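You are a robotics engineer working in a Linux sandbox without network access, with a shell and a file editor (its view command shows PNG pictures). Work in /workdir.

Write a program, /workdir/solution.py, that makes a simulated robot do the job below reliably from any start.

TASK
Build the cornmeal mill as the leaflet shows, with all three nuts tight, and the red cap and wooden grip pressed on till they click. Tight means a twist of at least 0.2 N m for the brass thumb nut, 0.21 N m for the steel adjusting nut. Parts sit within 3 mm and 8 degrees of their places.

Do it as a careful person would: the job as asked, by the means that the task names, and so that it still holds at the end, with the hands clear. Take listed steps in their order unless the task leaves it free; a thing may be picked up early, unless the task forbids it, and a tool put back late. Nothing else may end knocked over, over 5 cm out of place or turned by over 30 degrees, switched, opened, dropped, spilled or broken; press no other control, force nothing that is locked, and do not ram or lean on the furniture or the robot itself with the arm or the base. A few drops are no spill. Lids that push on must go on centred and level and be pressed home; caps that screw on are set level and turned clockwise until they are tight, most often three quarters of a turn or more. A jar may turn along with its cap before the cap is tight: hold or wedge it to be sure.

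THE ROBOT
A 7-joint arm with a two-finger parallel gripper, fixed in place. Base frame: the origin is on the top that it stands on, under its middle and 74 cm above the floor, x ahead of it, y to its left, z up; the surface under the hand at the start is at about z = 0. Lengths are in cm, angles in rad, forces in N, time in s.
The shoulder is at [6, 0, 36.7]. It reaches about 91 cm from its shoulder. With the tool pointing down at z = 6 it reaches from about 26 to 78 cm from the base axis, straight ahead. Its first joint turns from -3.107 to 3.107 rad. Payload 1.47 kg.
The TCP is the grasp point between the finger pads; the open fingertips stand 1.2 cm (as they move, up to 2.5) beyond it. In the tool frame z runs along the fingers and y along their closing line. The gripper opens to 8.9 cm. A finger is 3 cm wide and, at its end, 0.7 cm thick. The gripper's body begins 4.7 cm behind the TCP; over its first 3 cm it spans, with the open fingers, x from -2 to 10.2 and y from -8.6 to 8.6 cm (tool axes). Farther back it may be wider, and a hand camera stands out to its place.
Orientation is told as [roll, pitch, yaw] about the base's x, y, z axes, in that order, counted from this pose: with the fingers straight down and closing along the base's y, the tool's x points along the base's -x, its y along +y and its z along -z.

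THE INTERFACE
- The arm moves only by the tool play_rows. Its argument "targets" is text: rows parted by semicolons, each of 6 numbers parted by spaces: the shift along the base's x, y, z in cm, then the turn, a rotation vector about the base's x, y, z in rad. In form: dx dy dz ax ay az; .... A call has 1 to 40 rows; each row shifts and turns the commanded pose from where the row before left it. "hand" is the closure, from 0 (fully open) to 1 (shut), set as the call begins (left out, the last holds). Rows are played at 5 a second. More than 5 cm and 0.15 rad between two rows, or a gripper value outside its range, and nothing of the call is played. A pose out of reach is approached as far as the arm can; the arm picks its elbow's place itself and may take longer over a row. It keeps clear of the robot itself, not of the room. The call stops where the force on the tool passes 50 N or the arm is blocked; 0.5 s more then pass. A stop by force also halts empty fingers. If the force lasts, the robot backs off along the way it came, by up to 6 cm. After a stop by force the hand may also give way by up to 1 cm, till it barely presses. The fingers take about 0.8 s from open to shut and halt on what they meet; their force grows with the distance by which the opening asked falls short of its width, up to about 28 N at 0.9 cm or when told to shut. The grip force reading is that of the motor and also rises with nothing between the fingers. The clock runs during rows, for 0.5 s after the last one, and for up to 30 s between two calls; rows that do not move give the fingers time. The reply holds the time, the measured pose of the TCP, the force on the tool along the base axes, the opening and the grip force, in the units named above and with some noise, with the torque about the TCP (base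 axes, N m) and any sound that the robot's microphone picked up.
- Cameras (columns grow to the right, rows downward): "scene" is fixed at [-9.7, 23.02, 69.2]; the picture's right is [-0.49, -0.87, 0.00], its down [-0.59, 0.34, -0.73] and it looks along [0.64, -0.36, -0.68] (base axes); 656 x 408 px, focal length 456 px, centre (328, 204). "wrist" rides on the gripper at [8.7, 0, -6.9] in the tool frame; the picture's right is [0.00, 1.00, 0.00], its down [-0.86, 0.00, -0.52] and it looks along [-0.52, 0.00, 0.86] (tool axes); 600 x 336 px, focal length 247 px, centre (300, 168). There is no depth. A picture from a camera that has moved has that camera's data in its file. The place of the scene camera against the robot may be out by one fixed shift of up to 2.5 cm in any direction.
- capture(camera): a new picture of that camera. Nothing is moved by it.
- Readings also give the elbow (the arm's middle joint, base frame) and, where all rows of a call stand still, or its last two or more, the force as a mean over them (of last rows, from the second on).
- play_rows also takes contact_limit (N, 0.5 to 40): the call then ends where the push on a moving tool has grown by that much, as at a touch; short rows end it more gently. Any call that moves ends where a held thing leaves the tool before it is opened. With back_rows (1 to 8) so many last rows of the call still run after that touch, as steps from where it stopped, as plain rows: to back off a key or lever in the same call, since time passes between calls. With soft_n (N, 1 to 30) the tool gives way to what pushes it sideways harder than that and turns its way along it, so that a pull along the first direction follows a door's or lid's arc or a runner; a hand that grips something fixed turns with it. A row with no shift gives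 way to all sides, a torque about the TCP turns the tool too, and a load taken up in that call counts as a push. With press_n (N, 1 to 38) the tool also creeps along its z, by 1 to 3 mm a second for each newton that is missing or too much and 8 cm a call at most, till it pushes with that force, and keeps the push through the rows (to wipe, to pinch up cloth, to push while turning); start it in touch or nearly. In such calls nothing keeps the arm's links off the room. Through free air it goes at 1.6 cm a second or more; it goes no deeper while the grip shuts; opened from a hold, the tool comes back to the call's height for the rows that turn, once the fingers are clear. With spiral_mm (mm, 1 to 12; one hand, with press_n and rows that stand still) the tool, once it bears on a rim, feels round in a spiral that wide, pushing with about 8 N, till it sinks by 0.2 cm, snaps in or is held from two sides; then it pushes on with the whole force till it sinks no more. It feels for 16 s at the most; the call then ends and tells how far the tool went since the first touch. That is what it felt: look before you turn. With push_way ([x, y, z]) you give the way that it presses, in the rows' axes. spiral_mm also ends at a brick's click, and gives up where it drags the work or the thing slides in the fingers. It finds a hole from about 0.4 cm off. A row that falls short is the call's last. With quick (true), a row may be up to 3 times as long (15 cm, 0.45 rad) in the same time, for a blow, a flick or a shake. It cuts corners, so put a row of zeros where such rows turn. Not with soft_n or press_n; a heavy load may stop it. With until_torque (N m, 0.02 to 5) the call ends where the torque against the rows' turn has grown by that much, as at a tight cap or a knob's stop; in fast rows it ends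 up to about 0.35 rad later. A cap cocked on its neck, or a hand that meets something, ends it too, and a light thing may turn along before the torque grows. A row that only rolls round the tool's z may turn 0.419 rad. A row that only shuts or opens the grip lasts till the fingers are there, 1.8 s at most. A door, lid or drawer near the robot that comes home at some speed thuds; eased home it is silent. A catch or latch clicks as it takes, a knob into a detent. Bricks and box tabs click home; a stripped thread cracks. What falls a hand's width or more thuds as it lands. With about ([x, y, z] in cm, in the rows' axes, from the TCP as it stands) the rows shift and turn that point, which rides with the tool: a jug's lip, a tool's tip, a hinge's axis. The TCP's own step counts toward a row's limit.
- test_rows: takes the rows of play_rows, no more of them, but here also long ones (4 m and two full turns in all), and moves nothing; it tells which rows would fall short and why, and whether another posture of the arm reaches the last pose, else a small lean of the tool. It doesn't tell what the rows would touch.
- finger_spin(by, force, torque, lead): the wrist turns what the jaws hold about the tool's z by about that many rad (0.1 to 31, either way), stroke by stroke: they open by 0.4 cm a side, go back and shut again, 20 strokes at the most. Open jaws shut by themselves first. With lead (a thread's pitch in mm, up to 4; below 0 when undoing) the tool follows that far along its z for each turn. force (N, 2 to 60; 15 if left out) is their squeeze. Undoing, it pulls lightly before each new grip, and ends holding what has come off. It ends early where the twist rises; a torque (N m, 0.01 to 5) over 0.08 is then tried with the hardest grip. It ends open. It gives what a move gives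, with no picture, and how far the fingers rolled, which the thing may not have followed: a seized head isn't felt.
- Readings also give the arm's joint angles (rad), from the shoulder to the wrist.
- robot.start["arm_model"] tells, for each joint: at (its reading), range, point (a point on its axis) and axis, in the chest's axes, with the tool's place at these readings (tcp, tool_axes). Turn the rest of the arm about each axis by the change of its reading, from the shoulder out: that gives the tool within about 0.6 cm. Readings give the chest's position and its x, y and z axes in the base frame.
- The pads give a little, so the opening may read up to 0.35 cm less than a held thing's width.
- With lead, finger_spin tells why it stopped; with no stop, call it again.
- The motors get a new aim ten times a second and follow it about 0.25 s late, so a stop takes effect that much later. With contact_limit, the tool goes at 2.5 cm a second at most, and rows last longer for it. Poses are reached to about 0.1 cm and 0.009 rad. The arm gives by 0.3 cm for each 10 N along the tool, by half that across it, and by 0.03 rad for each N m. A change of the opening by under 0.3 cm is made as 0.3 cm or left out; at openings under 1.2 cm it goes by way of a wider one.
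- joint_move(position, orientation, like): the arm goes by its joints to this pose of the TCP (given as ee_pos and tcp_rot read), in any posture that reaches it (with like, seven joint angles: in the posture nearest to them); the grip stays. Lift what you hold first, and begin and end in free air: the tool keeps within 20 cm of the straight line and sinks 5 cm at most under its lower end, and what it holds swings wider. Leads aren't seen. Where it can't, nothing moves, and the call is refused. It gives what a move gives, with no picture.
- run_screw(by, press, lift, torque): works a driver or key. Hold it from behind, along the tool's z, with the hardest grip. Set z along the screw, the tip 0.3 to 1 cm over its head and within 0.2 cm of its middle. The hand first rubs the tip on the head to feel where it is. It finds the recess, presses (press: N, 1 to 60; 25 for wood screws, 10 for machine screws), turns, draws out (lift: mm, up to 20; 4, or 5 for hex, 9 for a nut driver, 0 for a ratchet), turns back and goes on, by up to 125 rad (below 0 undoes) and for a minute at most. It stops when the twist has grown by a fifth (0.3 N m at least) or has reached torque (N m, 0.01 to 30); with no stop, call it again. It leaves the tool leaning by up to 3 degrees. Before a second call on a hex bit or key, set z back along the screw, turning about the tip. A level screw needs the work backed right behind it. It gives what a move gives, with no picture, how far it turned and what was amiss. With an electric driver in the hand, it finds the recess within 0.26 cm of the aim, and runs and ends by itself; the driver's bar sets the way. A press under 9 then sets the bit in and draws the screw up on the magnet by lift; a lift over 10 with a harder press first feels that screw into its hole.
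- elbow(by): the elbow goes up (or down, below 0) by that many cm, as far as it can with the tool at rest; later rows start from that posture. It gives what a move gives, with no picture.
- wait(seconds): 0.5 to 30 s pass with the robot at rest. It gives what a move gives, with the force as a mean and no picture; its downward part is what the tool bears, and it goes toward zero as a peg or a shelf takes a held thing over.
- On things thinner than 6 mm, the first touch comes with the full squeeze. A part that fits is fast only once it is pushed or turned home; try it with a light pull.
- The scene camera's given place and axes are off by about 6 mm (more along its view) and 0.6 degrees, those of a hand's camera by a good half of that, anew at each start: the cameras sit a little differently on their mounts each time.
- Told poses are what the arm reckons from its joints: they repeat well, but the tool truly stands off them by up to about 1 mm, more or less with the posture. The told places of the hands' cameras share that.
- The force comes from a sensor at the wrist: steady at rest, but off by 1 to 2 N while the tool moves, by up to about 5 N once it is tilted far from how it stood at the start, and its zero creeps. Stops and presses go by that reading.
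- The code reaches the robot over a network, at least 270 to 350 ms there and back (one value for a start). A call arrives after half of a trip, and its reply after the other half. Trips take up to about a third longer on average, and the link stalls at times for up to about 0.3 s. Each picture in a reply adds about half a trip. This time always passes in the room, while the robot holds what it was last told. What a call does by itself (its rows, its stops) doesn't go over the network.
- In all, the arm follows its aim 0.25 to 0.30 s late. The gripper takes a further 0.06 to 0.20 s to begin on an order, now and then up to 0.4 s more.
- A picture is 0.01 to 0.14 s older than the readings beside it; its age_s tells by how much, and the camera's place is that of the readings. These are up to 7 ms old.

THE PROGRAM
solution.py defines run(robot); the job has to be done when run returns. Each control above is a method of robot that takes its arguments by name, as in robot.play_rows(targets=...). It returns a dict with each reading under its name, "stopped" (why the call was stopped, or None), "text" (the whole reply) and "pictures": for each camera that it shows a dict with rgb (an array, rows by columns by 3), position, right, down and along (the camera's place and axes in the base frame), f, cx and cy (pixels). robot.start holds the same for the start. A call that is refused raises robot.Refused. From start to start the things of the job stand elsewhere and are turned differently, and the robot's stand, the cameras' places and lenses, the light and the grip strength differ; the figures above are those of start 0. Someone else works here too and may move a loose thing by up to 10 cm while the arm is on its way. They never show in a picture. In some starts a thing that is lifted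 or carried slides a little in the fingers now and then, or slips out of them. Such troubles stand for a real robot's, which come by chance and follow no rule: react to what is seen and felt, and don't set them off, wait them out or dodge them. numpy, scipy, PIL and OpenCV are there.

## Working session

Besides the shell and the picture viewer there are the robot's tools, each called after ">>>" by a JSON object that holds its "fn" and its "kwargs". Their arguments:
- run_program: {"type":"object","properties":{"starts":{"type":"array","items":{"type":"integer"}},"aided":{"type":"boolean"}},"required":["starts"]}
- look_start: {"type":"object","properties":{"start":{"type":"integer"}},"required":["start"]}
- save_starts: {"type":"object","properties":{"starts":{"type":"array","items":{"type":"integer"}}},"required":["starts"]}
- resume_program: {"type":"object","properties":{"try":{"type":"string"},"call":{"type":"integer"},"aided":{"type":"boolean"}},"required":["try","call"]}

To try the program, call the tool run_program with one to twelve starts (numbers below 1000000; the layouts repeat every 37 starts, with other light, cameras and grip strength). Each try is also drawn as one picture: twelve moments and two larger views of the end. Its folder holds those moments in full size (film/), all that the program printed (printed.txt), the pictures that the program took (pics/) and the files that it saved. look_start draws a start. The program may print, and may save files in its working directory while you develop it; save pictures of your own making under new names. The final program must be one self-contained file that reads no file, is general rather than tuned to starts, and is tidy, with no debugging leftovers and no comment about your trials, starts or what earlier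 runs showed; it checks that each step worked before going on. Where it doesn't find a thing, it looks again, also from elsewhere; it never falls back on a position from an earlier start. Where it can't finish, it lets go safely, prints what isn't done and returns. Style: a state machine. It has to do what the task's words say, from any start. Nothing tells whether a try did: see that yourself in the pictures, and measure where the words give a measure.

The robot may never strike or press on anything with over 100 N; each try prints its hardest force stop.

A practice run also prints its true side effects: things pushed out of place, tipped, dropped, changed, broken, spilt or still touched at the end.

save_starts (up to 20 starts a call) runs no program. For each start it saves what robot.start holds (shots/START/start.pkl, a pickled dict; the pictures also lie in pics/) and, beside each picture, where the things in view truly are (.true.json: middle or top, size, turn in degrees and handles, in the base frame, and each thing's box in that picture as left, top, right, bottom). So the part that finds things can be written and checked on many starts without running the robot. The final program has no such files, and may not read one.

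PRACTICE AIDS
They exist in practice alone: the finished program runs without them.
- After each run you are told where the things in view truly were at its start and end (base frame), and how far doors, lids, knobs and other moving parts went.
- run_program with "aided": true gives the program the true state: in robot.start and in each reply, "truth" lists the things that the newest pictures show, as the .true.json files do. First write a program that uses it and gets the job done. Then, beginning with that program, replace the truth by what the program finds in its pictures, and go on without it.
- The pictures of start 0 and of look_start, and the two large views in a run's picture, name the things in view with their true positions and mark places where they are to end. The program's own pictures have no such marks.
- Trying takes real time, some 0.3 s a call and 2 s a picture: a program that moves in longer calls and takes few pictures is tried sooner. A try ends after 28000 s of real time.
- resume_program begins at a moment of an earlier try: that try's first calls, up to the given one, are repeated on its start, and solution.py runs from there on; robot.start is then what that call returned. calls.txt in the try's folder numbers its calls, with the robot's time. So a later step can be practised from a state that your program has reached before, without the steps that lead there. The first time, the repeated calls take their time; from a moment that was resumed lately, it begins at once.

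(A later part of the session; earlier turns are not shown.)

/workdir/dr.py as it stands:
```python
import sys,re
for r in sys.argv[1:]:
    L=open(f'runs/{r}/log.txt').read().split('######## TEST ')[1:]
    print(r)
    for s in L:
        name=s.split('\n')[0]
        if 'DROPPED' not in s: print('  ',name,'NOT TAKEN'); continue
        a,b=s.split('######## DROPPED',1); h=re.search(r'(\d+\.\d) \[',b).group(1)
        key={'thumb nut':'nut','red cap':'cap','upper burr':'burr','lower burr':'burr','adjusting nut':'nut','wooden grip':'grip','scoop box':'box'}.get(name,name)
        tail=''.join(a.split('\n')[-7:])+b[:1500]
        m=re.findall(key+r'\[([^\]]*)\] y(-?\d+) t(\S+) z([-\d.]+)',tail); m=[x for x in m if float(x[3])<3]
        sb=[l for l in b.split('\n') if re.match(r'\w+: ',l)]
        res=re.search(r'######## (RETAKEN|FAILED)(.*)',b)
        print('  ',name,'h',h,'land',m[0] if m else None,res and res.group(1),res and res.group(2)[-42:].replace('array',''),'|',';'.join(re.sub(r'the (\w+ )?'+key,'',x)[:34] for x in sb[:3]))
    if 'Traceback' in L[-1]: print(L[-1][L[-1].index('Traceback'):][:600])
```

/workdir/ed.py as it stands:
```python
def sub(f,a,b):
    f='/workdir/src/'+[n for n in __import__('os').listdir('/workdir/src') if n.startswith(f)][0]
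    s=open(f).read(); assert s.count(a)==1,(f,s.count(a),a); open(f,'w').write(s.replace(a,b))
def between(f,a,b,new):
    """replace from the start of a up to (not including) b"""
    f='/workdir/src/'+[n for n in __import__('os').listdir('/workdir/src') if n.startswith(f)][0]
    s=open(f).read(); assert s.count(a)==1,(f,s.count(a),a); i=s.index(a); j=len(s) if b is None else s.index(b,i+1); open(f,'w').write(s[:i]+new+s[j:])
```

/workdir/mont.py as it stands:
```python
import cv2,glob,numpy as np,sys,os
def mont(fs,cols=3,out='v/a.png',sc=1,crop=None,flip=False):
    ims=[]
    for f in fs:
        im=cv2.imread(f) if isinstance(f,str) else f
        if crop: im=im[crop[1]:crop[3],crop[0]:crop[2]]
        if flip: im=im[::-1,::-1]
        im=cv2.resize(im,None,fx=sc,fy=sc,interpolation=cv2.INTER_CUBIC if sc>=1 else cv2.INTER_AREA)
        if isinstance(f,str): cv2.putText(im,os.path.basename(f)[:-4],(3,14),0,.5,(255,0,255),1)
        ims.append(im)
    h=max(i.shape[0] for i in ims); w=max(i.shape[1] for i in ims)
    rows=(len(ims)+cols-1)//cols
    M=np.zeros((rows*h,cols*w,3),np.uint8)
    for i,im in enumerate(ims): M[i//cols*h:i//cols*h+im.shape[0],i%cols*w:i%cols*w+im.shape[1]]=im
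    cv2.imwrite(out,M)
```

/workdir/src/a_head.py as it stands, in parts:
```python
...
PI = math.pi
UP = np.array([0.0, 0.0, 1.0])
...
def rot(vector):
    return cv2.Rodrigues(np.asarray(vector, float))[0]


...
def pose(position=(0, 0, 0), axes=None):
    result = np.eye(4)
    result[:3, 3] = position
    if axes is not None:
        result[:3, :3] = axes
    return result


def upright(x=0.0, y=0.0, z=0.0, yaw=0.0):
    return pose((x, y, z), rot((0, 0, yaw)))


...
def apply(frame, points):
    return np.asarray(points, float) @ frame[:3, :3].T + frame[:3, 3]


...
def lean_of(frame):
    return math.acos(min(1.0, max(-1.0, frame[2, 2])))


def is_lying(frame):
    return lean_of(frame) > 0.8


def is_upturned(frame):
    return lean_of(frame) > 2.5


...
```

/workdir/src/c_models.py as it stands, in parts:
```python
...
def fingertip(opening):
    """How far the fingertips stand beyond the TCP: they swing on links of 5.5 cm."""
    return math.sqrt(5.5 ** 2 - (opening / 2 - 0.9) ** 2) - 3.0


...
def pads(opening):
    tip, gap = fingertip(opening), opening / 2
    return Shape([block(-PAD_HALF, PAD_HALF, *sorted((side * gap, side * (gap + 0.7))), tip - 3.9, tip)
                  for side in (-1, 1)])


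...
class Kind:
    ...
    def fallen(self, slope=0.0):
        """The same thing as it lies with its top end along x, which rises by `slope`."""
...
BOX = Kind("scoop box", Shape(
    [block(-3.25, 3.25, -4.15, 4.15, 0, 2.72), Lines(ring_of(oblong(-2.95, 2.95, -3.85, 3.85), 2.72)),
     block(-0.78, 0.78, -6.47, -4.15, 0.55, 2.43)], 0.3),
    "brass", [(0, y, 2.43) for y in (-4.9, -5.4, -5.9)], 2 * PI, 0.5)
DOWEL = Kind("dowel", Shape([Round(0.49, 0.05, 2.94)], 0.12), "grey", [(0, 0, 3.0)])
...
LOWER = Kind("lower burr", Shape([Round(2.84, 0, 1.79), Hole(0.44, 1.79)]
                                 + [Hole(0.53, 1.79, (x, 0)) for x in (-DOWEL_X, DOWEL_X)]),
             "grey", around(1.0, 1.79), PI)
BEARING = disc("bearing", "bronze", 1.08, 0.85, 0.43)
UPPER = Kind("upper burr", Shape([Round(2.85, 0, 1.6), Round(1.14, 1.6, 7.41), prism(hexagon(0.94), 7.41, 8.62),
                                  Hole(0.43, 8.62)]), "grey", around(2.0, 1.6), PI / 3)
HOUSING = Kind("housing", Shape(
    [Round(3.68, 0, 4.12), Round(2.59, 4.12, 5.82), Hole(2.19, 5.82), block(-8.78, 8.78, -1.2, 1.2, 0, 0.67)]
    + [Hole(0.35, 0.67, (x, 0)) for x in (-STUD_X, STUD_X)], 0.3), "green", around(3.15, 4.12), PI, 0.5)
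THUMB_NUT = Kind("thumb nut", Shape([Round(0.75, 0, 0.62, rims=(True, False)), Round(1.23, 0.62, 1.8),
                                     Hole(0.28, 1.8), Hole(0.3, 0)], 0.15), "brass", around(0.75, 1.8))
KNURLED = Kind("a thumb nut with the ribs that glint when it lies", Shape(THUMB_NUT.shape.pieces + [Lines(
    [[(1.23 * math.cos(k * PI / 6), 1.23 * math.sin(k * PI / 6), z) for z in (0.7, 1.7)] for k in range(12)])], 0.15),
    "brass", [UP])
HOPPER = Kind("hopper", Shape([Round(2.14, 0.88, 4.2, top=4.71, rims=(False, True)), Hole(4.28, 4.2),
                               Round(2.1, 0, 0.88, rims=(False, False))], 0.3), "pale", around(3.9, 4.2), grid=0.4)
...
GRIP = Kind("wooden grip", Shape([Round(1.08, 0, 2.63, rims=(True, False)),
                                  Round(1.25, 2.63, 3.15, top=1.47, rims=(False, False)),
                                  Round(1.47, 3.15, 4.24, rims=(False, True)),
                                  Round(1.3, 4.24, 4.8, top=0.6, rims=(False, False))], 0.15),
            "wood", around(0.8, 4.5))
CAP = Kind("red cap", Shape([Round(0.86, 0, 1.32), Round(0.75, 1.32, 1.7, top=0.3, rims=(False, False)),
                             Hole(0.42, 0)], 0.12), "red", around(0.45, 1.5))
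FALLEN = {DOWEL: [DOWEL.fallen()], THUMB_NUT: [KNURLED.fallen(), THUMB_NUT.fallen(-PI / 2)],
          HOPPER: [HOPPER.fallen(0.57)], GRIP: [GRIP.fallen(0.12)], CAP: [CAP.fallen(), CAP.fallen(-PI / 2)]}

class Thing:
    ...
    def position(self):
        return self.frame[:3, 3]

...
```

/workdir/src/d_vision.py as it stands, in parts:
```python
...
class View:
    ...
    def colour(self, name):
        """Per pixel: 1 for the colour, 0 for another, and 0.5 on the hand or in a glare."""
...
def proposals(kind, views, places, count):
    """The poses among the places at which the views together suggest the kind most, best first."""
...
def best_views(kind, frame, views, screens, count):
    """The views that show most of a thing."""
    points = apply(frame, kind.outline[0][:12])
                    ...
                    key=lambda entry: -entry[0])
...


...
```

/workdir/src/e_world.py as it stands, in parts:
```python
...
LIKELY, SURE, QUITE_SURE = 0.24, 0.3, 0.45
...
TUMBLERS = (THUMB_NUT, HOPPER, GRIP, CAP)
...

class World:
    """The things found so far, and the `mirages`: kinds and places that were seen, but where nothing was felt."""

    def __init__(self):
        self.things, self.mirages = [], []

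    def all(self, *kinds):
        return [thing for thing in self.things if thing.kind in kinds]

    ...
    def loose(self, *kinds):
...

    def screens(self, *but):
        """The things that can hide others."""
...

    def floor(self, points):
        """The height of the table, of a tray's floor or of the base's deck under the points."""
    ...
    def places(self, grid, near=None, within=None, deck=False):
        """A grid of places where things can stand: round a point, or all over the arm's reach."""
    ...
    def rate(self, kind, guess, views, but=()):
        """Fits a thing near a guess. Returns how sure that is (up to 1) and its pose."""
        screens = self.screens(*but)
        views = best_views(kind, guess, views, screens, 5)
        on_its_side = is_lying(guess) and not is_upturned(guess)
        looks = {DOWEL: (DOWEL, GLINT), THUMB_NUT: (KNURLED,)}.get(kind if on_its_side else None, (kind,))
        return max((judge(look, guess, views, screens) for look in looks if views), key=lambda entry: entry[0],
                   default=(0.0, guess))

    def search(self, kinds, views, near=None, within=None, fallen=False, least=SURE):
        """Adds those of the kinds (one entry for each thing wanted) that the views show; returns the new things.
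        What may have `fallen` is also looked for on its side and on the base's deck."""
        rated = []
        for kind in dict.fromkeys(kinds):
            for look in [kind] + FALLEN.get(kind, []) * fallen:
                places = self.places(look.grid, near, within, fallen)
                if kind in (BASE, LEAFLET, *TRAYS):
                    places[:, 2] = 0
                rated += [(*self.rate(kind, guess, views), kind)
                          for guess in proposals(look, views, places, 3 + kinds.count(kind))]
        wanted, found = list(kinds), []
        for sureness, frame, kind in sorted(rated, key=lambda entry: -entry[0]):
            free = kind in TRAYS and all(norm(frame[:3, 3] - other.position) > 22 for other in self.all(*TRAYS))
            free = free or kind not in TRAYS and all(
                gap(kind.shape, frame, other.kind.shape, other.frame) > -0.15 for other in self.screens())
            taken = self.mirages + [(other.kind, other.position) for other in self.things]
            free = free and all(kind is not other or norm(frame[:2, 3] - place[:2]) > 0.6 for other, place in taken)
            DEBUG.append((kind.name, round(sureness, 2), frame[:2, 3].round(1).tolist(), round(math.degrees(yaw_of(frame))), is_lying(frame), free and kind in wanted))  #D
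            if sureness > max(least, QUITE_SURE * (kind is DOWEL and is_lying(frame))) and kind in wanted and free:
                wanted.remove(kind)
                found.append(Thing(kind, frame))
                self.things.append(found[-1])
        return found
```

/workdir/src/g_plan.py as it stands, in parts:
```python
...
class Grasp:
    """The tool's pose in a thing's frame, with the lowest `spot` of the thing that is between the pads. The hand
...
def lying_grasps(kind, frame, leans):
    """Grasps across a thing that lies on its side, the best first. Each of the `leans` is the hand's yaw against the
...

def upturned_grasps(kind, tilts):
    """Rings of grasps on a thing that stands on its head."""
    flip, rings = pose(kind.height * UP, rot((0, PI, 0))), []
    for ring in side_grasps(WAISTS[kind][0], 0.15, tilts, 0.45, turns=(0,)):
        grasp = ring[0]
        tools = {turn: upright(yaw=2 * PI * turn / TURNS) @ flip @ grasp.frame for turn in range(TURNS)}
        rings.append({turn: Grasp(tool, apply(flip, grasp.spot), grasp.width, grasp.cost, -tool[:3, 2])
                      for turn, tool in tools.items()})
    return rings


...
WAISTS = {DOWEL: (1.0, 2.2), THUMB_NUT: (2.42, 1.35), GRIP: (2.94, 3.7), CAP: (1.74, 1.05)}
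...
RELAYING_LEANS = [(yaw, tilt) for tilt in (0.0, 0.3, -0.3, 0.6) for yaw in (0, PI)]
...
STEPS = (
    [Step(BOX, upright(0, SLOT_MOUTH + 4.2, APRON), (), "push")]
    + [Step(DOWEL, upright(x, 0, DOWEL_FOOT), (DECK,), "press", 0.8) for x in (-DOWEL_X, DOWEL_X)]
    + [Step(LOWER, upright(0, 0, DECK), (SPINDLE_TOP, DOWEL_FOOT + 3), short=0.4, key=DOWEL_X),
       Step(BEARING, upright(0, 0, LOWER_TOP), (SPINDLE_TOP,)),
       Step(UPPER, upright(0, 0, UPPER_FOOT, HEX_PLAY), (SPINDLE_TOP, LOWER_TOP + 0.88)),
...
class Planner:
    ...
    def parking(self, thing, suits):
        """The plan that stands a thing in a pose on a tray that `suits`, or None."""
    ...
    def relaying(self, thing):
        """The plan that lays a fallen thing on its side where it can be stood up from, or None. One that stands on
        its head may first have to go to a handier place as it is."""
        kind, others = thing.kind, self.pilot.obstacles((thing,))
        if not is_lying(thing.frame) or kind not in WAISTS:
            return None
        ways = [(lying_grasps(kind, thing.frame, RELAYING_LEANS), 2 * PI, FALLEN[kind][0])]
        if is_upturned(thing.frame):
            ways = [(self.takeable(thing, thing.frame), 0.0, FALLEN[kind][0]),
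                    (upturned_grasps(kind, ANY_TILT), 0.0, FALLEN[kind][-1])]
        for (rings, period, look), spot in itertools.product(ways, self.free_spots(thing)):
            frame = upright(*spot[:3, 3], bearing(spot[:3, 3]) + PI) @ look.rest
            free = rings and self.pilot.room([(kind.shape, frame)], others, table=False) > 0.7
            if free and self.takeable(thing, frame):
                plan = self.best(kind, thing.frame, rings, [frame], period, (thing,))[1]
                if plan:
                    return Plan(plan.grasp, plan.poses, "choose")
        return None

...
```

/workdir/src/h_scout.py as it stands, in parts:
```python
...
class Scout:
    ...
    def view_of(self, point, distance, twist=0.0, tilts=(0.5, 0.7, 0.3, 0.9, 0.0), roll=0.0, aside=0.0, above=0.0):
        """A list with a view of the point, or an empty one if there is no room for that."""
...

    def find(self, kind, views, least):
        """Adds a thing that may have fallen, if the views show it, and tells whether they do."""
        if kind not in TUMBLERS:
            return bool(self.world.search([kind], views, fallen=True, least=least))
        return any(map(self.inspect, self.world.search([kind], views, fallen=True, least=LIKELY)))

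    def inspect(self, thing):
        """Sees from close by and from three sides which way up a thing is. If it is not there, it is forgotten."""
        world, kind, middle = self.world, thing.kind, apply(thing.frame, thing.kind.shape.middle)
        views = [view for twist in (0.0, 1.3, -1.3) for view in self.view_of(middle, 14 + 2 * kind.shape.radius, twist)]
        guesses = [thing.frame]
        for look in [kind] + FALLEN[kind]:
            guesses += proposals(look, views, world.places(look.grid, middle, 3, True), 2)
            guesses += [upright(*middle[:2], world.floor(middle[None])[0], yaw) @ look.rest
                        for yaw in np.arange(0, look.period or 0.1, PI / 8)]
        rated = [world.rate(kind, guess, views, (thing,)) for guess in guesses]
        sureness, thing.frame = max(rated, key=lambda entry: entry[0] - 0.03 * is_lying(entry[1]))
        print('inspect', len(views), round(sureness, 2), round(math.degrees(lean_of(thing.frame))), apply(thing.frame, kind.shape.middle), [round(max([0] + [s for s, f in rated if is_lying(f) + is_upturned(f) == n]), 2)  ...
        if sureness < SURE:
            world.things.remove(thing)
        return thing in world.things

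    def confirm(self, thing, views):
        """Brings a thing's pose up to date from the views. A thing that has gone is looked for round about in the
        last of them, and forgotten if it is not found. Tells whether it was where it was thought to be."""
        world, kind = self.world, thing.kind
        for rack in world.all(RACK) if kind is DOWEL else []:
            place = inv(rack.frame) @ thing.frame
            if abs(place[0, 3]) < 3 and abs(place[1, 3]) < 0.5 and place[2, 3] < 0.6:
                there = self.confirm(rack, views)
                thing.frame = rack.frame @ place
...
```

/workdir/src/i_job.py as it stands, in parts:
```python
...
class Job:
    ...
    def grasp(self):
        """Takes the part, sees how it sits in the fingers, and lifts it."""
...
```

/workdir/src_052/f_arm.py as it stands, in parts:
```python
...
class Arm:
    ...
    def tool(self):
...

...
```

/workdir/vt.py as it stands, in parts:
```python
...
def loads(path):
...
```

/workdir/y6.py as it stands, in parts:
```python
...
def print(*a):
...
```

>>> {"fn": "run_program", "kwargs": {"starts": [0,1,2,4], "aided": true}}

```text
start 0: the program ran to its end; ended at 1196 s after 673 calls; force stops 0; side effects: none; picture: runs/057_start0/film.png
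truly, at the start (base frame, cm): cornmeal mill base middle [55.3, -7.3, 10.3], turned -55.0 degrees; meal scoop box middle [36.2, 0.3, 1.8], turned -46.0 degrees; steel dowel middle [39.4, 24.1, 2.2], turned -46.0 degrees; steel dowel middle [42.9, 20.5, 2.2], turned -46.0 degrees; lower grinding burr middle [34.0, 18.2, 1.3], turned -46.0 degrees; bronze bearing middle [39.3, 12.8, 0.9], turned -46.0 degrees; upper grinding burr middle [48.2, 11.5, 4.7], turned -46.0 degrees; green burr housing middle [80.3, -18.0, 3.3], turned -45.0 degrees; cream hopper middle [78.3, -30.9, 2.5], turned -45.0 degrees; green crank middle [65.8, -34.1, 2.2], turned 146.0 degrees; black spacer middle [23.3, 8.4, 0.9], turned -46.0 degrees; brass thumb nut middle [28.3, 13.3, 1.3], turned -46.0 degrees; brass thumb nut middle [33.2, 8.3, 1.3], turned -46.0 degrees; steel adjusting nut middle [26.3, 2.4, 1.1], turned 155.0 degrees; red spindle cap middle [63.3, -25.8, 1.3], turned -45.0 degrees; wooden crank grip middle [69.3, -21.2, 2.8], turned -45.0 degrees
truly, at the end (base frame, cm): cornmeal mill base middle [55.3, -7.3, 10.3], turned -55.0 degrees; meal scoop box middle [36.2, 0.3, 1.8], turned -46.0 degrees; steel dowel middle [39.4, 24.1, 2.2], turned -46.0 degrees; steel dowel middle [42.9, 20.5, 2.2], turned -46.0 degrees; lower grinding burr middle [34.0, 18.2, 1.3], turned -46.0 degrees; bronze bearing middle [39.3, 12.8, 0.9], turned -46.0 degrees; upper grinding burr middle [48.2, 11.5, 4.7], turned -46.0 degrees; green burr housing middle [80.3, -18.0, 3.3], turned -45.0 degrees; cream hopper middle [79.4, -30.0, 3.2], turned -48.0 degrees; green crank middle [42.5, 10.3, 2.2], turned 89.0 degrees; black spacer middle [22.5, 8.0, 0.9], turned -53.0 degrees; brass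 thumb nut middle [25.1, 9.7, 1.3], turned -28.0 degrees; brass thumb nut middle [32.7, 8.2, 1.3], turned -43.0 degrees; steel adjusting nut middle [26.3, 2.4, 1.1], turned 155.0 degrees; speckled enamel tray middle [36.7, 10.4, 0.8], turned -46.0 degrees; mill leaflet middle [74.1, 10.4, 13.3], turned -45.0 degrees

start 1: the program ran to its end; ended at 1419 s after 739 calls; force stops 0; side effects: mill nut1 was dropped, not set down; mill hopper was dropped, not set down; mill nut0 was dropped, not set down; picture: runs/057_start1/film.png
truly, at the start (base frame, cm): cornmeal mill base middle [43.0, 29.7, 10.3], turned 2.0 degrees; meal scoop box middle [25.8, 26.6, 1.8], turned 0.0 degrees; steel dowel middle [11.0, 45.5, 2.2], turned 0.0 degrees; steel dowel middle [16.0, 45.5, 2.2], turned 0.0 degrees; lower grinding burr middle [11.5, 37.5, 1.3], turned 0.0 degrees; bronze bearing middle [19.0, 37.5, 0.9], turned 0.0 degrees; upper grinding burr middle [26.2, 43.0, 4.7], turned 0.0 degrees; green burr housing middle [69.5, 44.0, 3.3], turned 0.0 degrees; cream hopper middle [77.2, 33.5, 2.5], turned 0.0 degrees; green crank middle [74.0, 22.8, 2.2], turned 0.0 degrees; black spacer middle [20.7, 6.1, 0.5], turned -34.0 degrees; brass thumb nut middle [11.0, 30.0, 1.3], turned 0.0 degrees; brass thumb nut middle [18.0, 30.0, 1.3], turned 0.0 degrees; steel adjusting nut middle [18.0, 23.0, 1.1], turned 0.0 degrees; red spindle cap middle [63.0, 26.5, 1.3], turned 0.0 degrees; wooden crank grip middle [64.0, 34.0, 2.8], turned 0.0 degrees
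truly, at the end (base frame, cm): cornmeal mill base middle [43.0, 29.7, 10.3], turned 2.0 degrees; meal scoop box middle [25.8, 26.6, 1.8], turned 0.0 degrees; steel dowel middle [11.0, 45.5, 2.2], turned 0.0 degrees; steel dowel middle [16.0, 45.5, 2.2], turned 0.0 degrees; lower grinding burr middle [11.5, 37.5, 1.3], turned 0.0 degrees; bronze bearing middle [19.0, 37.5, 0.9], turned 0.0 degrees; upper grinding burr middle [26.2, 43.0, 4.7], turned 0.0 degrees; green burr housing middle [69.5, 44.0, 3.3], turned 0.0 degrees; cream hopper middle [77.1, 27.1, 3.1], turned 34.0 degrees; green crank middle [74.1, 22.6, 2.2], turned -3.0 degrees; black spacer middle [20.7, 6.1, 0.5], turned -34.0 degrees; brass thumb nut middle [11.2, 30.1, 1.3], turned -3.0 degrees; brass thumb nut middle [18.7, 30.7, 1.7], turned -55.0 degrees; steel adjusting nut middle [18.0, 23.0, 1.1], turned 0.0 degrees; wooden crank grip middle [64.0, 34.0, 2.8], turned 0.0 degrees; speckled enamel tray middle [19.0, 34.0, 0.8], turned 0.0 degrees

start 2: the program ran to its end; ended at 1519 s after 728 calls; force stops 0; side effects: none; picture: runs/057_start2/film.png
truly, at the start (base frame, cm): cornmeal mill base middle [48.4, 28.0, 10.3], turned 101.0 degrees; meal scoop box middle [30.8, 21.6, 1.8], turned 0.0 degrees; steel dowel middle [16.0, 40.5, 2.2], turned 0.0 degrees; steel dowel middle [21.0, 40.5, 2.2], turned 0.0 degrees; lower grinding burr middle [16.5, 32.5, 1.3], turned 0.0 degrees; bronze bearing middle [24.0, 32.5, 0.9], turned 0.0 degrees; upper grinding burr middle [31.2, 38.0, 4.7], turned 0.0 degrees; green burr housing middle [74.5, 39.0, 3.3], turned 0.0 degrees; cream hopper middle [82.2, 28.5, 2.5], turned 0.0 degrees; green crank middle [73.2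, 2.2, 1.8], turned 152.0 degrees; black spacer middle [16.0, 18.0, 0.9], turned 0.0 degrees; brass thumb nut middle [16.0, 25.0, 1.3], turned 0.0 degrees; brass thumb nut middle [23.0, 25.0, 1.3], turned 0.0 degrees; steel adjusting nut middle [23.0, 18.0, 1.1], turned 0.0 degrees; red spindle cap middle [68.0, 21.5, 1.3], turned 0.0 degrees; wooden crank grip middle [69.0, 29.0, 2.8], turned 0.0 degrees
truly, at the end (base frame, cm): cornmeal mill base middle [48.4, 28.0, 10.3], turned 101.0 degrees; meal scoop box middle [30.8, 21.6, 1.8], turned 0.0 degrees; lower grinding burr middle [16.5, 32.5, 1.3], turned 0.0 degrees; bronze bearing middle [24.0, 32.5, 0.9], turned 0.0 degrees; upper grinding burr middle [31.2, 38.0, 4.7], turned 0.0 degrees; green burr housing middle [74.5, 39.0, 3.3], turned 0.0 degrees; cream hopper middle [86.8, 35.6, 3.3], turned -61.0 degrees; green crank middle [73.2, 2.2, 1.8], turned 152.0 degrees; black spacer middle [16.0, 18.0, 0.9], turned 0.0 degrees; brass thumb nut middle [32.6, 30.6, 1.3], turned -30.0 degrees; brass thumb nut middle [22.5, 25.3, 1.5], turned 21.0 degrees; steel adjusting nut middle [23.0, 18.0, 1.1], turned 0.0 degrees; red spindle cap middle [86.2, 29.7, 1.2], turned 149.0 degrees; wooden crank grip middle [69.0, 29.0, 2.8], turned 0.0 degrees; speckled enamel tray middle [24.0, 29.0, 0.8], turned 0.0 degrees; mill leaflet middle [50.0, 54.7, 13.3], turned 0.0 degrees

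start 4: the program ran to its end; ended at 1925 s after 911 calls; force stops 0; side effects: none; picture: runs/057_start4/film.png
truly, at the start (base frame, cm): cornmeal mill base middle [50.5, 31.0, 10.3], turned -113.0 degrees; meal scoop box middle [30.8, 26.6, 1.8], turned 0.0 degrees; steel dowel middle [16.0, 45.5, 2.2], turned 0.0 degrees; steel dowel middle [21.0, 45.5, 2.2], turned 0.0 degrees; lower grinding burr middle [16.5, 37.5, 1.3], turned 0.0 degrees; bronze bearing middle [24.0, 37.5, 0.9], turned 0.0 degrees; upper grinding burr middle [31.2, 43.0, 4.7], turned 0.0 degrees; green burr housing middle [74.8, 43.9, 3.3], turned 0.0 degrees; cream hopper middle [82.5, 33.4, 2.5], turned 0.0 degrees; green crank middle [79.0, 12.2, 1.8], turned -178.0 degrees; black spacer middle [24.0, 11.9, 0.5], turned -171.0 degrees; brass thumb nut middle [16.0, 30.0, 1.3], turned 0.0 degrees; brass thumb nut middle [23.0, 30.0, 1.3], turned 0.0 degrees; steel adjusting nut middle [23.0, 23.0, 1.1], turned 0.0 degrees; red spindle cap middle [68.3, 26.3, 1.3], turned 0.0 degrees; wooden crank grip middle [69.3, 33.8, 2.8], turned 0.0 degrees
truly, at the end (base frame, cm): cornmeal mill base middle [50.5, 31.0, 10.3], turned -113.0 degrees; meal scoop box middle [30.8, 26.6, 1.8], turned 0.0 degrees; steel dowel middle [16.0, 45.5, 2.2], turned 0.0 degrees; lower grinding burr middle [16.5, 37.5, 1.3], turned 0.0 degrees; bronze bearing middle [24.0, 37.5, 0.9], turned 0.0 degrees; upper grinding burr middle [31.2, 43.0, 4.7], turned 0.0 degrees; green burr housing middle [74.8, 43.9, 3.3], turned 0.0 degrees; cream hopper middle [68.6, 22.2, 2.5], turned 118.0 degrees; green crank middle [79.0, 12.2, 1.8], turned -178.0 degrees; black spacer middle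 [24.0, 11.9, 0.5], turned -171.0 degrees; brass thumb nut middle [16.1, 29.9, 1.3], turned -1.0 degrees; brass thumb nut middle [24.2, 29.8, 1.5], turned 18.0 degrees; steel adjusting nut middle [23.0, 23.0, 1.1], turned 0.0 degrees; red spindle cap middle [85.1, 34.4, 1.3], turned 52.0 degrees; wooden crank grip middle [69.3, 33.8, 2.8], turned 0.0 degrees; speckled enamel tray middle [24.0, 34.0, 0.8], turned 0.0 degrees
```

```bash
cd /workdir; python3 dr.py 057_start{0,1,2,4}; for s in 0 1 2 4; do echo; echo S$s; grep -hE '^(########|inspect|[a-z_]+: |Trace)' runs/057_start$s/log.txt | cut -c1-130; done
```

```text
057_start0
   thumb nut h 4.9 land ('27.8, 13.3, 1.3', '-44', '0', '0.4') RETAKEN  thumb nut', ([0.06, 0.  , 0.  ]), 0) | 
   red cap h 14.7 land ('64.2, -30.8, 1.3', '-45', '0', '0.4') RETAKEN dle cap', ([ 0.02, -0.09,  0.08]), 0) | 
   hopper h 6.6 land ('79.4, -30.0, 3.2', '-48', '57', '-2.7') FAILED  hopper 9  | drag:  can't be reached;drag:  can't be reached;drag:  can't be reached
   thumb nut h 4.5 land ('32.7, 8.2, 1.3', '-42', '0', '0.4') RETAKEN umb nut', ([ 0.08,  0.06, -0.01]), 1) | 
   red cap h 10.7 land ('68.0, -19.4, 1.2', '150', '161', '0.1') RETAKEN e cap', ([ 0.08, -0.18, -0.06]), 164) | 
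   thumb nut h 12.7 land ('25.1, 9.7, 1.3', '-28', '180', '0.4') RETAKEN  thumb nut', ([0.14, 0.  , 0.05]), 0) | 
057_start1
   thumb nut h 21.3 land ('18.9, 30.4, 1.7', '-55', '90', '-0.1') RETAKEN umb nut', ([-0.03, -0.01,  0.  ]), 0) | 
   red cap h 5.9 land ('62.5, 26.4, 1.3', '-1', '0', '0.4') RETAKEN dle cap', ([-0.  , -0.03,  0.  ]), 0) | 
   hopper h 21.4 land ('77.7, 26.7, 3.2', '54', '57', '-2.0') FAILED  hopper 9  | grasp: the fingers have missed ;approach:  is not where it was;approach:  is not where it was
   thumb nut h 16.2 land ('11.5, 30.3, 1.3', '-2', '0', '0.4') RETAKEN umb nut', ([-0.07, -0.08,  0.02]), 0) | grasp: the fingers have missed ;approach:  is not where it was
   red cap h 9.1 land ('61.8, 23.2, 1.2', '-20', '161', '0.1') RETAKEN e cap', ([ 0.23,  0.08, -0.07]), 161) | 
   thumb nut h 8.9 land ('11.2, 30.1, 1.3', '-3', '0', '0.4') RETAKEN umb nut', ([-0.01, -0.  ,  0.03]), 0) | 
057_start2
   thumb nut h 4.9 land ('24.0, 24.4, 1.3', '6', '0', '0.4') RETAKEN umb nut', ([ 0.06, -0.04,  0.01]), 0) | 
   red cap h 7.2 land ('67.4, 18.1, 1.3', '-15', '106', '0.1') RETAKEN e cap', ([-0.05,  0.11,  0.11]), 106) | 
   hopper h 11.7 land ('86.8, 35.6, 3.3', '-61', '179', '1.1') FAILED  hopper 9  | approach:  is not where it was;approach:  is not where it was;seek:  is not in sight
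   thumb nut h 4.3 land ('22.5, 25.3, 1.5', '21', '50', '-0.4') RETAKEN umb nut', ([-0.1 ,  0.04,  0.07]), 0) | 
   red cap h 21.1 land ('86.0, 29.6, 1.2', '156', '161', '0.0') FAILED  red cap 9  | drag:  was out of reach;drag:  can't be reached;drag:  can't be reached
   thumb nut h 4.2 land ('32.6, 30.7, 1.3', '-30', '0', '0.4') RETAKEN umb nut', ([-0.03,  0.04,  0.04]), 0) | 
057_start4
   thumb nut h 14.1 land ('23.2, 29.8, 1.3', '0', '0', '0.4') RETAKEN umb nut', ([-0.01,  0.01, -0.01]), 0) | 
   red cap h 15.3 land ('79.7, 35.6, 1.3', '55', '92', '0.0') FAILED  red cap 9  | seek:  is not in sight;seek:  is not in sight;seek:  is not in sight
   hopper h 6.8 land ('76.5, 27.7, 3.2', '134', '57', '-2.4') RETAKEN  hopper', ([-0.04, -0.  ,  0.08]), 2) | grasp: the fingers have missed ;approach:  is not where it was;grasp: the fingers have missed 
   thumb nut h 4.7 land ('16.0, 29.8, 1.3', '0', '0', '0.4') RETAKEN umb nut', ([-0.  , -0.01, -0.02]), 0) | 
   red cap h 10.2 land ('85.0, 34.4, 1.3', '52', '0', '0.4') FAILED  red cap 9  | drag:  can't be reached;drag:  can't be reached;drag:  can't be reached
   thumb nut h 11.1 land ('24.2, 29.8, 1.5', '18', '50', '-0.4') RETAKEN  thumb nut', ([0.01, 0.03, 0.05]), 0) | 

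S0
######## TEST thumb nut
######## DROPPED thumb nut 4.9 [28.128 13.193  3.354]
inspect 3 0.87 0 [27.707 13.239  1.3  ] [0.87, 0.31, 0.58]
######## RETAKEN thumb nut 0 ('brass thumb nut', array([0.06, 0.  , 0.  ]), 0)
######## TEST red cap
######## DROPPED red cap 14.7 [ 63.247 -25.744   3.385]
inspect 3 0.9 0 [ 64.122 -30.784   1.25 ] [0.9, 0.5, 0.64]
######## RETAKEN red cap 0 ('red spindle cap', array([ 0.02, -0.09,  0.08]), 0)
######## TEST hopper
######## DROPPED hopper 6.6 [ 78.179 -30.982   3.273]
inspect 3 0.25 57 [ 70.152 -38.367   3.291] [0.11, 0.25, 0]
inspect 3 0.27 0 [ 71.444 -38.623   2.5  ] [0.27, 0.27, 0]
inspect 1 0.65 57 [ 79.253 -29.926   3.291] [0.27, 0.65, 0]
drag: the hopper can't be reached
inspect 3 0.23 0 [ 71.162 -18.003   2.5  ] [0.23, 0.26, 0]
inspect 1 0.65 57 [ 79.227 -29.88    3.291] [0.25, 0.65, 0]
drag: the hopper can't be reached
inspect 3 0.27 57 [ 71.467 -15.333   3.291] [0.23, 0.27, 0]
inspect 1 0.69 57 [ 79.241 -29.894   3.291] [0.28, 0.69, 0]
drag: the hopper can't be reached
inspect 3 0.28 57 [ 71.555 -15.325   3.291] [0.25, 0.28, 0]
inspect 1 0.68 57 [ 79.23  -29.912   3.291] [0.27, 0.68, 0]
drag: the hopper can't be reached
inspect 3 0.28 57 [ 68.412 -17.683   3.291] [0.23, 0.28, 0]
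inspect 1 0.69 57 [ 79.227 -29.904   3.291] [0.25, 0.69, 0]
drag: the hopper can't be reached
inspect 3 0.26 57 [ 68.519 -17.659   3.291] [0.22, 0.26, 0]
inspect 1 0.65 57 [ 79.262 -29.924   3.291] [0.27, 0.65, 0]
drag: the hopper can't be reached
inspect 3 0.27 57 [ 71.49  -15.341   3.291] [0.24, 0.27, 0]
inspect 1 0.65 57 [ 79.24  -29.915   3.291] [0.25, 0.65, 0]
drag: the hopper can't be reached
inspect 3 0.23 0 [ 71.153 -18.021   2.5  ] [0.23, 0.26, 0]
inspect 1 0.67 57 [ 79.251 -29.908   3.291] [0.26, 0.67, 0]
drag: the hopper can't be reached
inspect 3 0.28 57 [ 71.452 -15.35    3.291] [0.23, 0.28, 0]
inspect 1 0.61 57 [ 79.24  -29.887   3.291] [0.23, 0.61, 0]
drag: the hopper can't be reached
######## FAILED hopper 9 
######## TEST thumb nut
######## DROPPED thumb nut 4.5 [32.985  8.248  3.333]
######## RETAKEN thumb nut 0 ('brass thumb nut', array([ 0.08,  0.06, -0.01]), 1)
######## TEST red cap
######## DROPPED red cap 10.7 [ 64.174 -30.689   3.419]
inspect 3 0.8 0 [ 67.965 -19.14    1.25 ] [0.8, 0.47, 0.82]
######## RETAKEN red cap 0 ('red spindle cap', array([ 0.08, -0.18, -0.06]), 164)
######## TEST thumb nut
######## DROPPED thumb nut 12.7 [27.542 13.118  3.416]
inspect 3 0.86 0 [32.529  8.212  1.3  ] [0.86, 0.2, 0.56]
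inspect 3 0.81 180 [24.998  9.608  1.3  ] [0.73, 0.34, 0.81]
######## RETAKEN thumb nut 0 ('brass thumb nut', array([0.14, 0.  , 0.05]), 0)

S1
######## TEST thumb nut
######## DROPPED thumb nut 21.3 [18.05  30.026  3.395]
inspect 3 0.54 0 [19.09  30.626  1.3  ] [0.54, 0.52, 0.41]
######## RETAKEN thumb nut 0 ('brass thumb nut', array([-0.03, -0.01,  0.  ]), 0)
######## TEST red cap
######## DROPPED red cap 5.9 [62.972 26.481  3.283]
inspect 3 0.93 0 [62.607 26.423  1.25 ] [0.93, 0.48, 0.68]
######## RETAKEN red cap 0 ('red spindle cap', array([-0.  , -0.03,  0.  ]), 0)
######## TEST hopper
######## DROPPED hopper 21.4 [77.296 33.603  3.415]
inspect 3 0.38 57 [29.188 44.698  3.291] [0.24, 0.38, 0]
grasp: the fingers have missed the hopper
approach: the hopper is not where it was
inspect 3 0.39 57 [29.15  44.713  3.291] [0.25, 0.39, 0]
approach: the hopper is not where it was
inspect 3 0.37 57 [29.188 44.711  3.291] [0.25, 0.37, 0]
approach: the hopper is not where it was
inspect 1 0.59 57 [77.237 27.119  3.291] [0.28, 0.59, 0]
drag: the hopper can't be reached
inspect 3 0.26 57 [61.156 31.978  3.291] [0.14, 0.26, 0]
inspect 3 0.27 57 [61.148 31.997  3.291] [0.13, 0.27, 0]
inspect 3 0.41 57 [28.837 44.771  3.291] [0.24, 0.41, 0]
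approach: the hopper is not where it was
inspect 3 0.43 57 [29.107 44.237  3.291] [0.29, 0.43, 0]
approach: the hopper is not where it was
inspect 3 0.38 57 [29.158 44.681  3.291] [0.25, 0.38, 0]
approach: the hopper is not where it was
inspect 3 0.38 57 [29.156 44.701  3.291] [0.25, 0.38, 0]
approach: the hopper is not where it was
######## FAILED hopper 9 
######## TEST thumb nut
######## DROPPED thumb nut 16.2 [11.031 29.963  3.39 ]
grasp: the fingers have missed the thumb nut
approach: the thumb nut is not where it was
######## RETAKEN thumb nut 2 ('brass thumb nut', array([-0.07, -0.08,  0.02]), 0)
######## TEST red cap
######## DROPPED red cap 9.1 [62.581 26.536  3.434]
inspect 3 0.84 180 [61.854 22.956  1.25 ] [0.79, 0.43, 0.84]
inspect 3 0.75 0 [21.264 45.767  1.25 ] [0.75, 0.4, 0.75]
######## RETAKEN red cap 0 ('red spindle cap', array([ 0.23,  0.08, -0.07]), 161)
######## TEST thumb nut
######## DROPPED thumb nut 8.9 [11.474 30.221  3.404]
inspect 3 0.88 0 [11.156 30.136  1.3  ] [0.88, 0.35, 0.59]
inspect 3 0.52 0 [18.96  30.855  1.3  ] [0.52, 0.52, 0.37]
######## RETAKEN thumb nut 0 ('brass thumb nut', array([-0.01, -0.  ,  0.03]), 0)

S2
######## TEST thumb nut
######## DROPPED thumb nut 4.9 [23.048 24.929  3.359]
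inspect 3 0.89 0 [23.934 24.423  1.3  ] [0.89, 0.24, 0.57]
######## RETAKEN thumb nut 0 ('brass thumb nut', array([ 0.06, -0.04,  0.01]), 0)
######## TEST red cap
######## DROPPED red cap 7.2 [67.989 21.512  3.366]
inspect 3 0.68 0 [67.443 18.016  1.25 ] [0.68, 0.47, 0.59]
######## RETAKEN red cap 0 ('red spindle cap', array([-0.05,  0.11,  0.11]), 106)
######## TEST hopper
######## DROPPED hopper 11.7 [82.204 28.496  3.369]
inspect 3 0.22 57 [82.276 17.445  3.291] [0.04, 0.22, 0]
inspect 3 0.19 57 [82.019 17.445  3.291] [0.02, 0.19, 0]
inspect 1 0.34 57 [87.211 33.1    3.291] [0.2, 0.34, 0]
approach: the hopper is not where it was
inspect 1 0.29 57 [83.133 15.272  3.291] [0.2, 0.29, 0]
inspect 1 0.26 57 [83.039 17.487  3.291] [0.18, 0.26, 0]
inspect 1 0.34 57 [87.165 33.111  3.291] [0.21, 0.34, 0]
approach: the hopper is not where it was
inspect 1 0.27 57 [82.95  15.296  3.291] [0.23, 0.27, 0]
inspect 1 0.23 0 [83.502 18.428  2.5  ] [0.23, 0.26, 0]
inspect 1 0.27 57 [84.347 34.342  3.291] [0.23, 0.27, 0]
inspect 1 0.24 0 [86.048 35.211  2.5  ] [0.24, 0.25, 0]
inspect 1 0.27 57 [84.329 34.325  3.291] [0.24, 0.27, 0]
inspect 1 0.24 0 [85.987 35.288  2.5  ] [0.24, 0.27, 0]
inspect 3 0.09 57 [ 1.641 22.849  2.891] [0, 0.09, 0]
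inspect 3 0.16 57 [ 65.237 -19.384   2.891] [0.02, 0.16, 0]
inspect 3 0.18 57 [ 33.197 -55.371   2.891] [0.13, 0.18, 0]
seek: the hopper is not in sight
inspect 1 0.31 57 [83.558 17.471  3.291] [0.2, 0.31, 0]
approach: the hopper is not where it was
inspect 1 0.3 57 [87.67  33.165  3.291] [0.22, 0.3, 0]
approach: the hopper is not where it was
inspect 1 0.2 0 [83.659 18.433  2.5  ] [0.2, 0.22, 0]
inspect 1 0.24 57 [81.06  17.453  3.291] [0.21, 0.24, 0]
inspect 1 0.3 57 [87.491 33.335  3.291] [0.21, 0.3, 0]
approach: the hopper is not where it was
grasp: the fingers have missed the hopper
######## FAILED hopper 9 
######## TEST thumb nut
######## DROPPED thumb nut 4.3 [23.877 24.369  3.363]
######## RETAKEN thumb nut 0 ('brass thumb nut', array([-0.1 ,  0.04,  0.07]), 0)
######## TEST red cap
grasp: the fingers have missed the red cap
grasp: the fingers have missed the red cap
######## DROPPED red cap 21.1 [67.522 17.82   3.463]
inspect 1 0.8 0 [86.154 29.251  1.25 ] [0.8, 0.52, 0.81]
drag: the red cap was out of reach
drag: the red cap can't be reached
inspect 1 0.86 180 [86.355 29.525  1.25 ] [0.83, 0.48, 0.86]
drag: the red cap can't be reached
inspect 1 0.82 0 [86.397 29.529  1.25 ] [0.82, 0.46, 0.85]
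drag: the red cap was out of reach
drag: the red cap can't be reached
inspect 1 0.85 180 [86.438 29.637  1.25 ] [0.81, 0.47, 0.85]
drag: the red cap can't be reached
inspect 1 0.85 180 [86.427 29.624  1.25 ] [0.82, 0.52, 0.85]
drag: the red cap can't be reached
######## FAILED red cap 9 
######## TEST thumb nut
######## DROPPED thumb nut 4.2 [32.333 30.791  3.388]
inspect 3 0.9 0 [32.586 30.73   1.3  ] [0.9, 0.12, 0.63]
inspect 3 0.41 0 [22.294 25.385  1.3  ] [0.41, 0.28, 0.35]
######## RETAKEN thumb nut 0 ('brass thumb nut', array([-0.03,  0.04,  0.04]), 0)

S4
######## TEST thumb nut
######## DROPPED thumb nut 14.1 [22.972 29.908  3.359]
inspect 3 0.91 0 [23.204 29.767  1.3  ] [0.91, 0.27, 0.65]
######## RETAKEN thumb nut 0 ('brass thumb nut', array([-0.01,  0.01, -0.01]), 0)
######## TEST red cap
######## DROPPED red cap 15.3 [68.27  26.233  3.322]
inspect 1 0.13 90 [77.015 35.289  1.26 ] [0, 0.13, 0]
inspect 1 0.14 90 [76.994 35.27   1.26 ] [0, 0.14, 0]
inspect 1 0.28 90 [76.865 34.878  1.26 ] [0, 0.28, 0]
inspect 1 0.25 90 [76.773 34.545  1.26 ] [0, 0.25, 0]
seek: the red cap is not in sight
inspect 1 0.0 0 [79.605 35.458  1.25 ] [0, 0, 0]
inspect 1 0.0 0 [79.605 35.458  1.25 ] [0, 0, 0]
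inspect 1 0.0 0 [79.605 35.458  1.25 ] [0, 0, 0]
inspect 1 0.0 0 [79.605 35.458  1.25 ] [0, 0, 0]
seek: the red cap is not in sight
inspect 1 0.0 0 [79.646 35.497  1.25 ] [0, 0, 0]
inspect 1 0.0 0 [79.646 35.497  1.25 ] [0, 0, 0]
inspect 1 0.0 0 [79.646 35.497  1.25 ] [0, 0, 0]
inspect 1 0.0 0 [79.646 35.497  1.25 ] [0, 0, 0]
inspect 3 0.06 90 [ 64.398 -19.017   0.86 ] [0.01, 0.06, 0]
seek: the red cap is not in sight
######## FAILED red cap 9 
######## TEST hopper
######## DROPPED hopper 6.8 [82.493 33.331  3.357]
inspect 3 0.36 57 [35.351 44.513  3.291] [0, 0.36, 0]
grasp: the fingers have missed the hopper
approach: the hopper is not where it was
inspect 3 0.39 57 [66.404 47.197  3.291] [0.17, 0.39, 0]
grasp: the fingers have missed the hopper
approach: the hopper is not where it was
inspect 1 0.24 57 [84.299 39.801  3.291] [0.15, 0.24, 0]
inspect 1 0.24 0 [83.261 37.826  2.5  ] [0.24, 0.23, 0]
inspect 3 0.31 57 [35.679 44.56   3.291] [0, 0.31, 0]
approach: the hopper is not where it was
inspect 3 0.39 57 [66.357 47.173  3.291] [0.15, 0.39, 0]
approach: the hopper is not where it was
inspect 3 0.24 57 [50.531 36.624  9.071] [0.17, 0.24, 0]
inspect 3 0.24 57 [50.512 36.674  9.071] [0.18, 0.24, 0]
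inspect 1 0.54 57 [75.766 31.855  3.291] [0.2, 0.54, 0]
inspect 3 0.84 0 [70.068 23.64   2.5  ] [0.84, 0.42, 0]
######## RETAKEN hopper 6 ('cream hopper', array([-0.04, -0.  ,  0.08]), 2)
######## TEST thumb nut
######## DROPPED thumb nut 4.7 [16.005 29.847  3.307]
######## RETAKEN thumb nut 0 ('brass thumb nut', array([-0.  , -0.01, -0.02]), 0)
######## TEST red cap
inspect 3 0.73 0 [65.079 38.387  1.25 ] [0.73, 0.4, 0.5]
drag: the red cap was out of reach
######## DROPPED red cap 10.2 [66.43  38.071  3.472]
inspect 1 0.89 0 [84.988 34.305  1.25 ] [0.89, 0.53, 0.72]
drag: the red cap can't be reached
inspect 1 0.88 0 [84.999 34.293  1.25 ] [0.88, 0.52, 0.71]
drag: the red cap can't be reached
inspect 1 0.88 0 [84.99  34.294  1.25 ] [0.88, 0.5, 0.72]
drag: the red cap can't be reached
inspect 1 0.89 0 [84.965 34.309  1.25 ] [0.89, 0.46, 0.72]
drag: the red cap was out of reach
drag: the red cap can't be reached
inspect 1 0.88 0 [85.016 34.313  1.25 ] [0.88, 0.48, 0.72]
drag: the red cap can't be reached
inspect 1 0.89 0 [85.036 34.298  1.25 ] [0.89, 0.52, 0.72]
drag: the red cap can't be reached
inspect 1 0.88 0 [85.028 34.295  1.25 ] [0.88, 0.46, 0.71]
drag: the red cap can't be reached
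######## FAILED red cap 9 
######## TEST thumb nut
######## DROPPED thumb nut 11.1 [23.276 29.651  3.427]
inspect 3 0.85 0 [16.005 29.771  1.3  ] [0.85, 0.4, 0.58]
inspect 3 0.68 0 [24.422 29.711  1.3  ] [0.68, 0.3, 0.52]
######## RETAKEN thumb nut 0 ('brass thumb nut', array([0.01, 0.03, 0.05]), 0)
```

```bash
cd /workdir && cat > e1.py <<'EOF'
exec(open('ed.py').read())
sub('c','''FALLEN = {DOWEL: [DOWEL.fallen()], THUMB_NUT: [KNURLED.fallen(), THUMB_NUT.fallen(-PI / 2)],
          HOPPER: [HOPPER.fallen(0.57)], GRIP: [GRIP.fallen(0.12)], CAP: [CAP.fallen(), CAP.fallen(-PI / 2)]}''',
'''FALLEN = {DOWEL: [DOWEL.fallen()], HOPPER: [HOPPER.fallen(0.57)], GRIP: [GRIP.fallen(0.12)],
          THUMB_NUT: [KNURLED.fallen(), THUMB_NUT.fallen(0.68), THUMB_NUT.fallen(-PI / 2)],
          CAP: [CAP.fallen(), CAP.fallen(-PI / 2)]}''')
sub('e','''        on_its_side = is_lying(guess) and not is_upturned(guess)
''','''        on_its_side = abs(lean_of(guess) - PI / 2) < 0.5
''')
sub('e','''max(least, QUITE_SURE * (kind is DOWEL and is_lying(frame)))''','''max(least, doubt_of(kind, frame))''')
sub('e','''class World:''','''def doubt_of(kind, frame):
    """How sure a fit can be where there is nothing: much else looks like a lying thing without a strong colour."""
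    return QUITE_SURE if is_lying(frame) and kind not in (THUMB_NUT, CAP) else LIKELY


class World:''')
sub('g','''def upturned_grasps''','''def throat_grasps():
    """Grasps across the throat of the hopper as it lies, from over its foot."""
    tools = [pose((0.45 - fingertip(4.2), 0, -0.8), rot((0, PI / 2, 0)) @ rot((0, 0, turn))) for turn in (0, PI)]
    return [{0: Grasp(tool, 0.3 * UP, 4.2, 0.0, -tool[:3, 2])} for tool in tools]


def upturned_grasps''')
sub('g','''        if not is_lying(thing.frame) or kind not in WAISTS:
            return None
        ways = [(lying_grasps(kind, thing.frame, RELAYING_LEANS), 2 * PI, FALLEN[kind][0])]
''','''        if not is_lying(thing.frame):
            return None
        rings = throat_grasps() if kind is HOPPER else lying_grasps(kind, thing.frame, RELAYING_LEANS)
        ways = [(rings, 2 * PI, FALLEN[kind][0])]
''')
between('h','''    def find(self, kind''','''    def confirm''','''    def find(self, kind, views, least):
        """Adds a thing that may have fallen, if the views show it, and tells whether they do."""
        found = self.world.search([kind], views, fallen=True, least=LIKELY if kind in TUMBLERS else least)
        return any(kind not in TUMBLERS or self.inspect(thing, views) for thing in found)

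    def inspect(self, thing, earlier):
        """Sees from close by and from three sides which way up a thing is; a fallen one never fits as well as one
        that stands. A thing that is not there after all is forgotten."""
        world, kind, middle = self.world, thing.kind, apply(thing.frame, thing.kind.shape.middle)
        views, guesses, distance = [], [thing.frame], 14 + 2 * kind.shape.radius
        for twist in (0.0, 1.3, -1.3):
            views += self.view_of(middle, distance, twist) or self.view_of(middle, distance, twist / 2)
        views = best_views(kind, thing.frame, views + earlier, world.screens(thing), 3)
        for look in [kind] + FALLEN[kind]:
            guesses += proposals(look, views, world.places(look.grid, middle, 3, True), 2)
            guesses += [upright(*middle[:2], world.floor(middle[None])[0], yaw) @ look.rest
                        for yaw in np.arange(0, look.period or 0.1, PI / 8)]
        rated = [world.rate(kind, guess, views, (thing,)) for guess in guesses]
        sureness, thing.frame = max(rated, key=lambda entry: entry[0] * np.interp(
            lean_of(entry[1]), (0, 0.9, PI / 2, PI), (1.0, 1.15, 1.5, 1.12)))
        print('inspect', len(views), round(sureness, 2), round(math.degrees(lean_of(thing.frame))), apply(thing.frame, kind.shape.middle), [round(max([0] + [s for s, f in rated if np.digitize(lean_of(f), (.5, 1.2, 2.5)) == n]), 2) for n in range(4)])  #D
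        if sureness < max(SURE, doubt_of(kind, thing.frame)):
            world.things.remove(thing)
        return thing in world.things

''')
EOF
python3 e1.py; export OMP_NUM_THREADS=1 OPENBLAS_NUM_THREADS=1; cat > z13.py <<'EOF'
from vt import *
S,W,K,P=loads(sys.argv[1]); rng=np.random.default_rng(1)
W.things=[t for t in W.things if t.kind not in (BOX,DOWEL,LOWER,BEARING,UPPER,HOUSING)]
for kind,look in ((HOPPER,0),(THUMB_NUT,1)):
    thing=W.loose(kind)[0]; old=thing.frame
    for k in range(8):
        F=old
        thing.frame=upright(*F[:3,3],k*PI/4)@FALLEN[kind][look].rest; t0=time.time()
        step=next(s for s in STEPS if s.kind is kind); how='park'
        plan=P.parking(thing,lambda spot:True)
        if not plan: plan=P.relaying(thing); how='relay'
        if plan:
            a,b=thing.frame@plan.grasp.frame,plan.poses[-1]@plan.grasp.frame
            low=lambda T:apply(T,pads(round(plan.grasp.width,1)).skin)[:,2].min().round(2)
            print(kind.name,look,how,thing.position.round(1),'toolz',a[:3,2].round(2),'->',b[:3,2].round(2),'x',b[:3,0].round(2),'low',low(a),low(b),round(time.time()-t0,1))
        else: print(kind.name,look,'NONE',thing.position.round(1),round(time.time()-t0,1))
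        thing.frame=old
EOF
f=$(ls -tr runs/056_start0/st_*.pkl | head -1); python3 z13.py $(echo $f | sed 's#runs/##; s#.pkl##')
```

```text
hopper 0 NONE [ 76.3 -30.8   2.2] 7.7
hopper 0 park [ 76.9 -32.1   2.2] toolz [ 0.02 -0.73 -0.68] -> [ 0.16 -0.59 -0.79] x [0.97 0.26 0.  ] low 4.06 2.69 0.6
hopper 0 park [ 78.1 -32.6   2.2] toolz [ 0.31 -0.38 -0.87] -> [ 0.    0.61 -0.79] x [ 1. -0.  0.] low 5.3 2.69 0.6
hopper 0 park [ 79.4 -32.1   2.2] toolz [ 0.48 -0.05 -0.87] -> [-0.59  0.16 -0.79] x [0.26 0.97 0.  ] low 5.3 2.69 0.6
hopper 0 park [ 79.9 -30.8   2.2] toolz [ 0.38 -0.31 -0.87] -> [ 0.31 -0.53 -0.79] x [0.87 0.5  0.  ] low 5.3 2.69 0.6
hopper 0 park [ 79.4 -29.6   2.2] toolz [ 0.48  0.05 -0.87] -> [ 0.16 -0.59 -0.79] x [0.97 0.26 0.  ] low 5.3 2.69 0.6
hopper 0 park [ 78.1 -29.    2.2] toolz [ 0.53  0.5  -0.68] -> [-0.61  0.   -0.79] x [-0. -1.  0.] low 4.06 2.69 0.7
hopper 0 NONE [ 76.9 -29.6   2.2] 9.2
thumb nut 1 park [27.4 13.2  1. ] toolz [-0.78  0.   -0.62] -> [ 0.01  0.   -1.  ] x [0.97 0.26 0.01] low 1.22 1.37 0.4
thumb nut 1 park [27.6 12.7  1. ] toolz [-0.4  -0.4  -0.83] -> [ 0.    0.29 -0.96] x [0.   0.96 0.29] low 1.22 0.51 0.6
thumb nut 1 park [28.1 12.5  1. ] toolz [-0.   -0.78 -0.62] -> [ 0.01  0.   -1.  ] x [0.97 0.26 0.01] low 1.22 1.37 0.3
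thumb nut 1 park [28.6 12.7  1. ] toolz [ 0.55 -0.55 -0.62] -> [ 0.01  0.   -1.  ] x [0.97 0.26 0.01] low 1.22 1.37 0.3
thumb nut 1 relay [28.8 13.2  1. ] toolz [-0.3   0.   -0.96] -> [ 0.36  0.1  -0.93] x [0.89 0.25 0.37] low 1.22 0.05 0.4
thumb nut 1 park [28.6 13.7  1. ] toolz [ 0.55  0.55 -0.62] -> [ 0.01  0.   -1.  ] x [0.97 0.26 0.01] low 1.22 1.37 0.4
thumb nut 1 park [28.1 13.9  1. ] toolz [ 0.    0.56 -0.83] -> [ 0.    0.29 -0.96] x [0.   0.96 0.29] low 1.22 0.51 0.5
thumb nut 1 park [27.6 13.7  1. ] toolz [-0.55  0.55 -0.62] -> [ 0.01  0.   -1.  ] x [0.97 0.26 0.01] low 1.22 1.37 0.4
```

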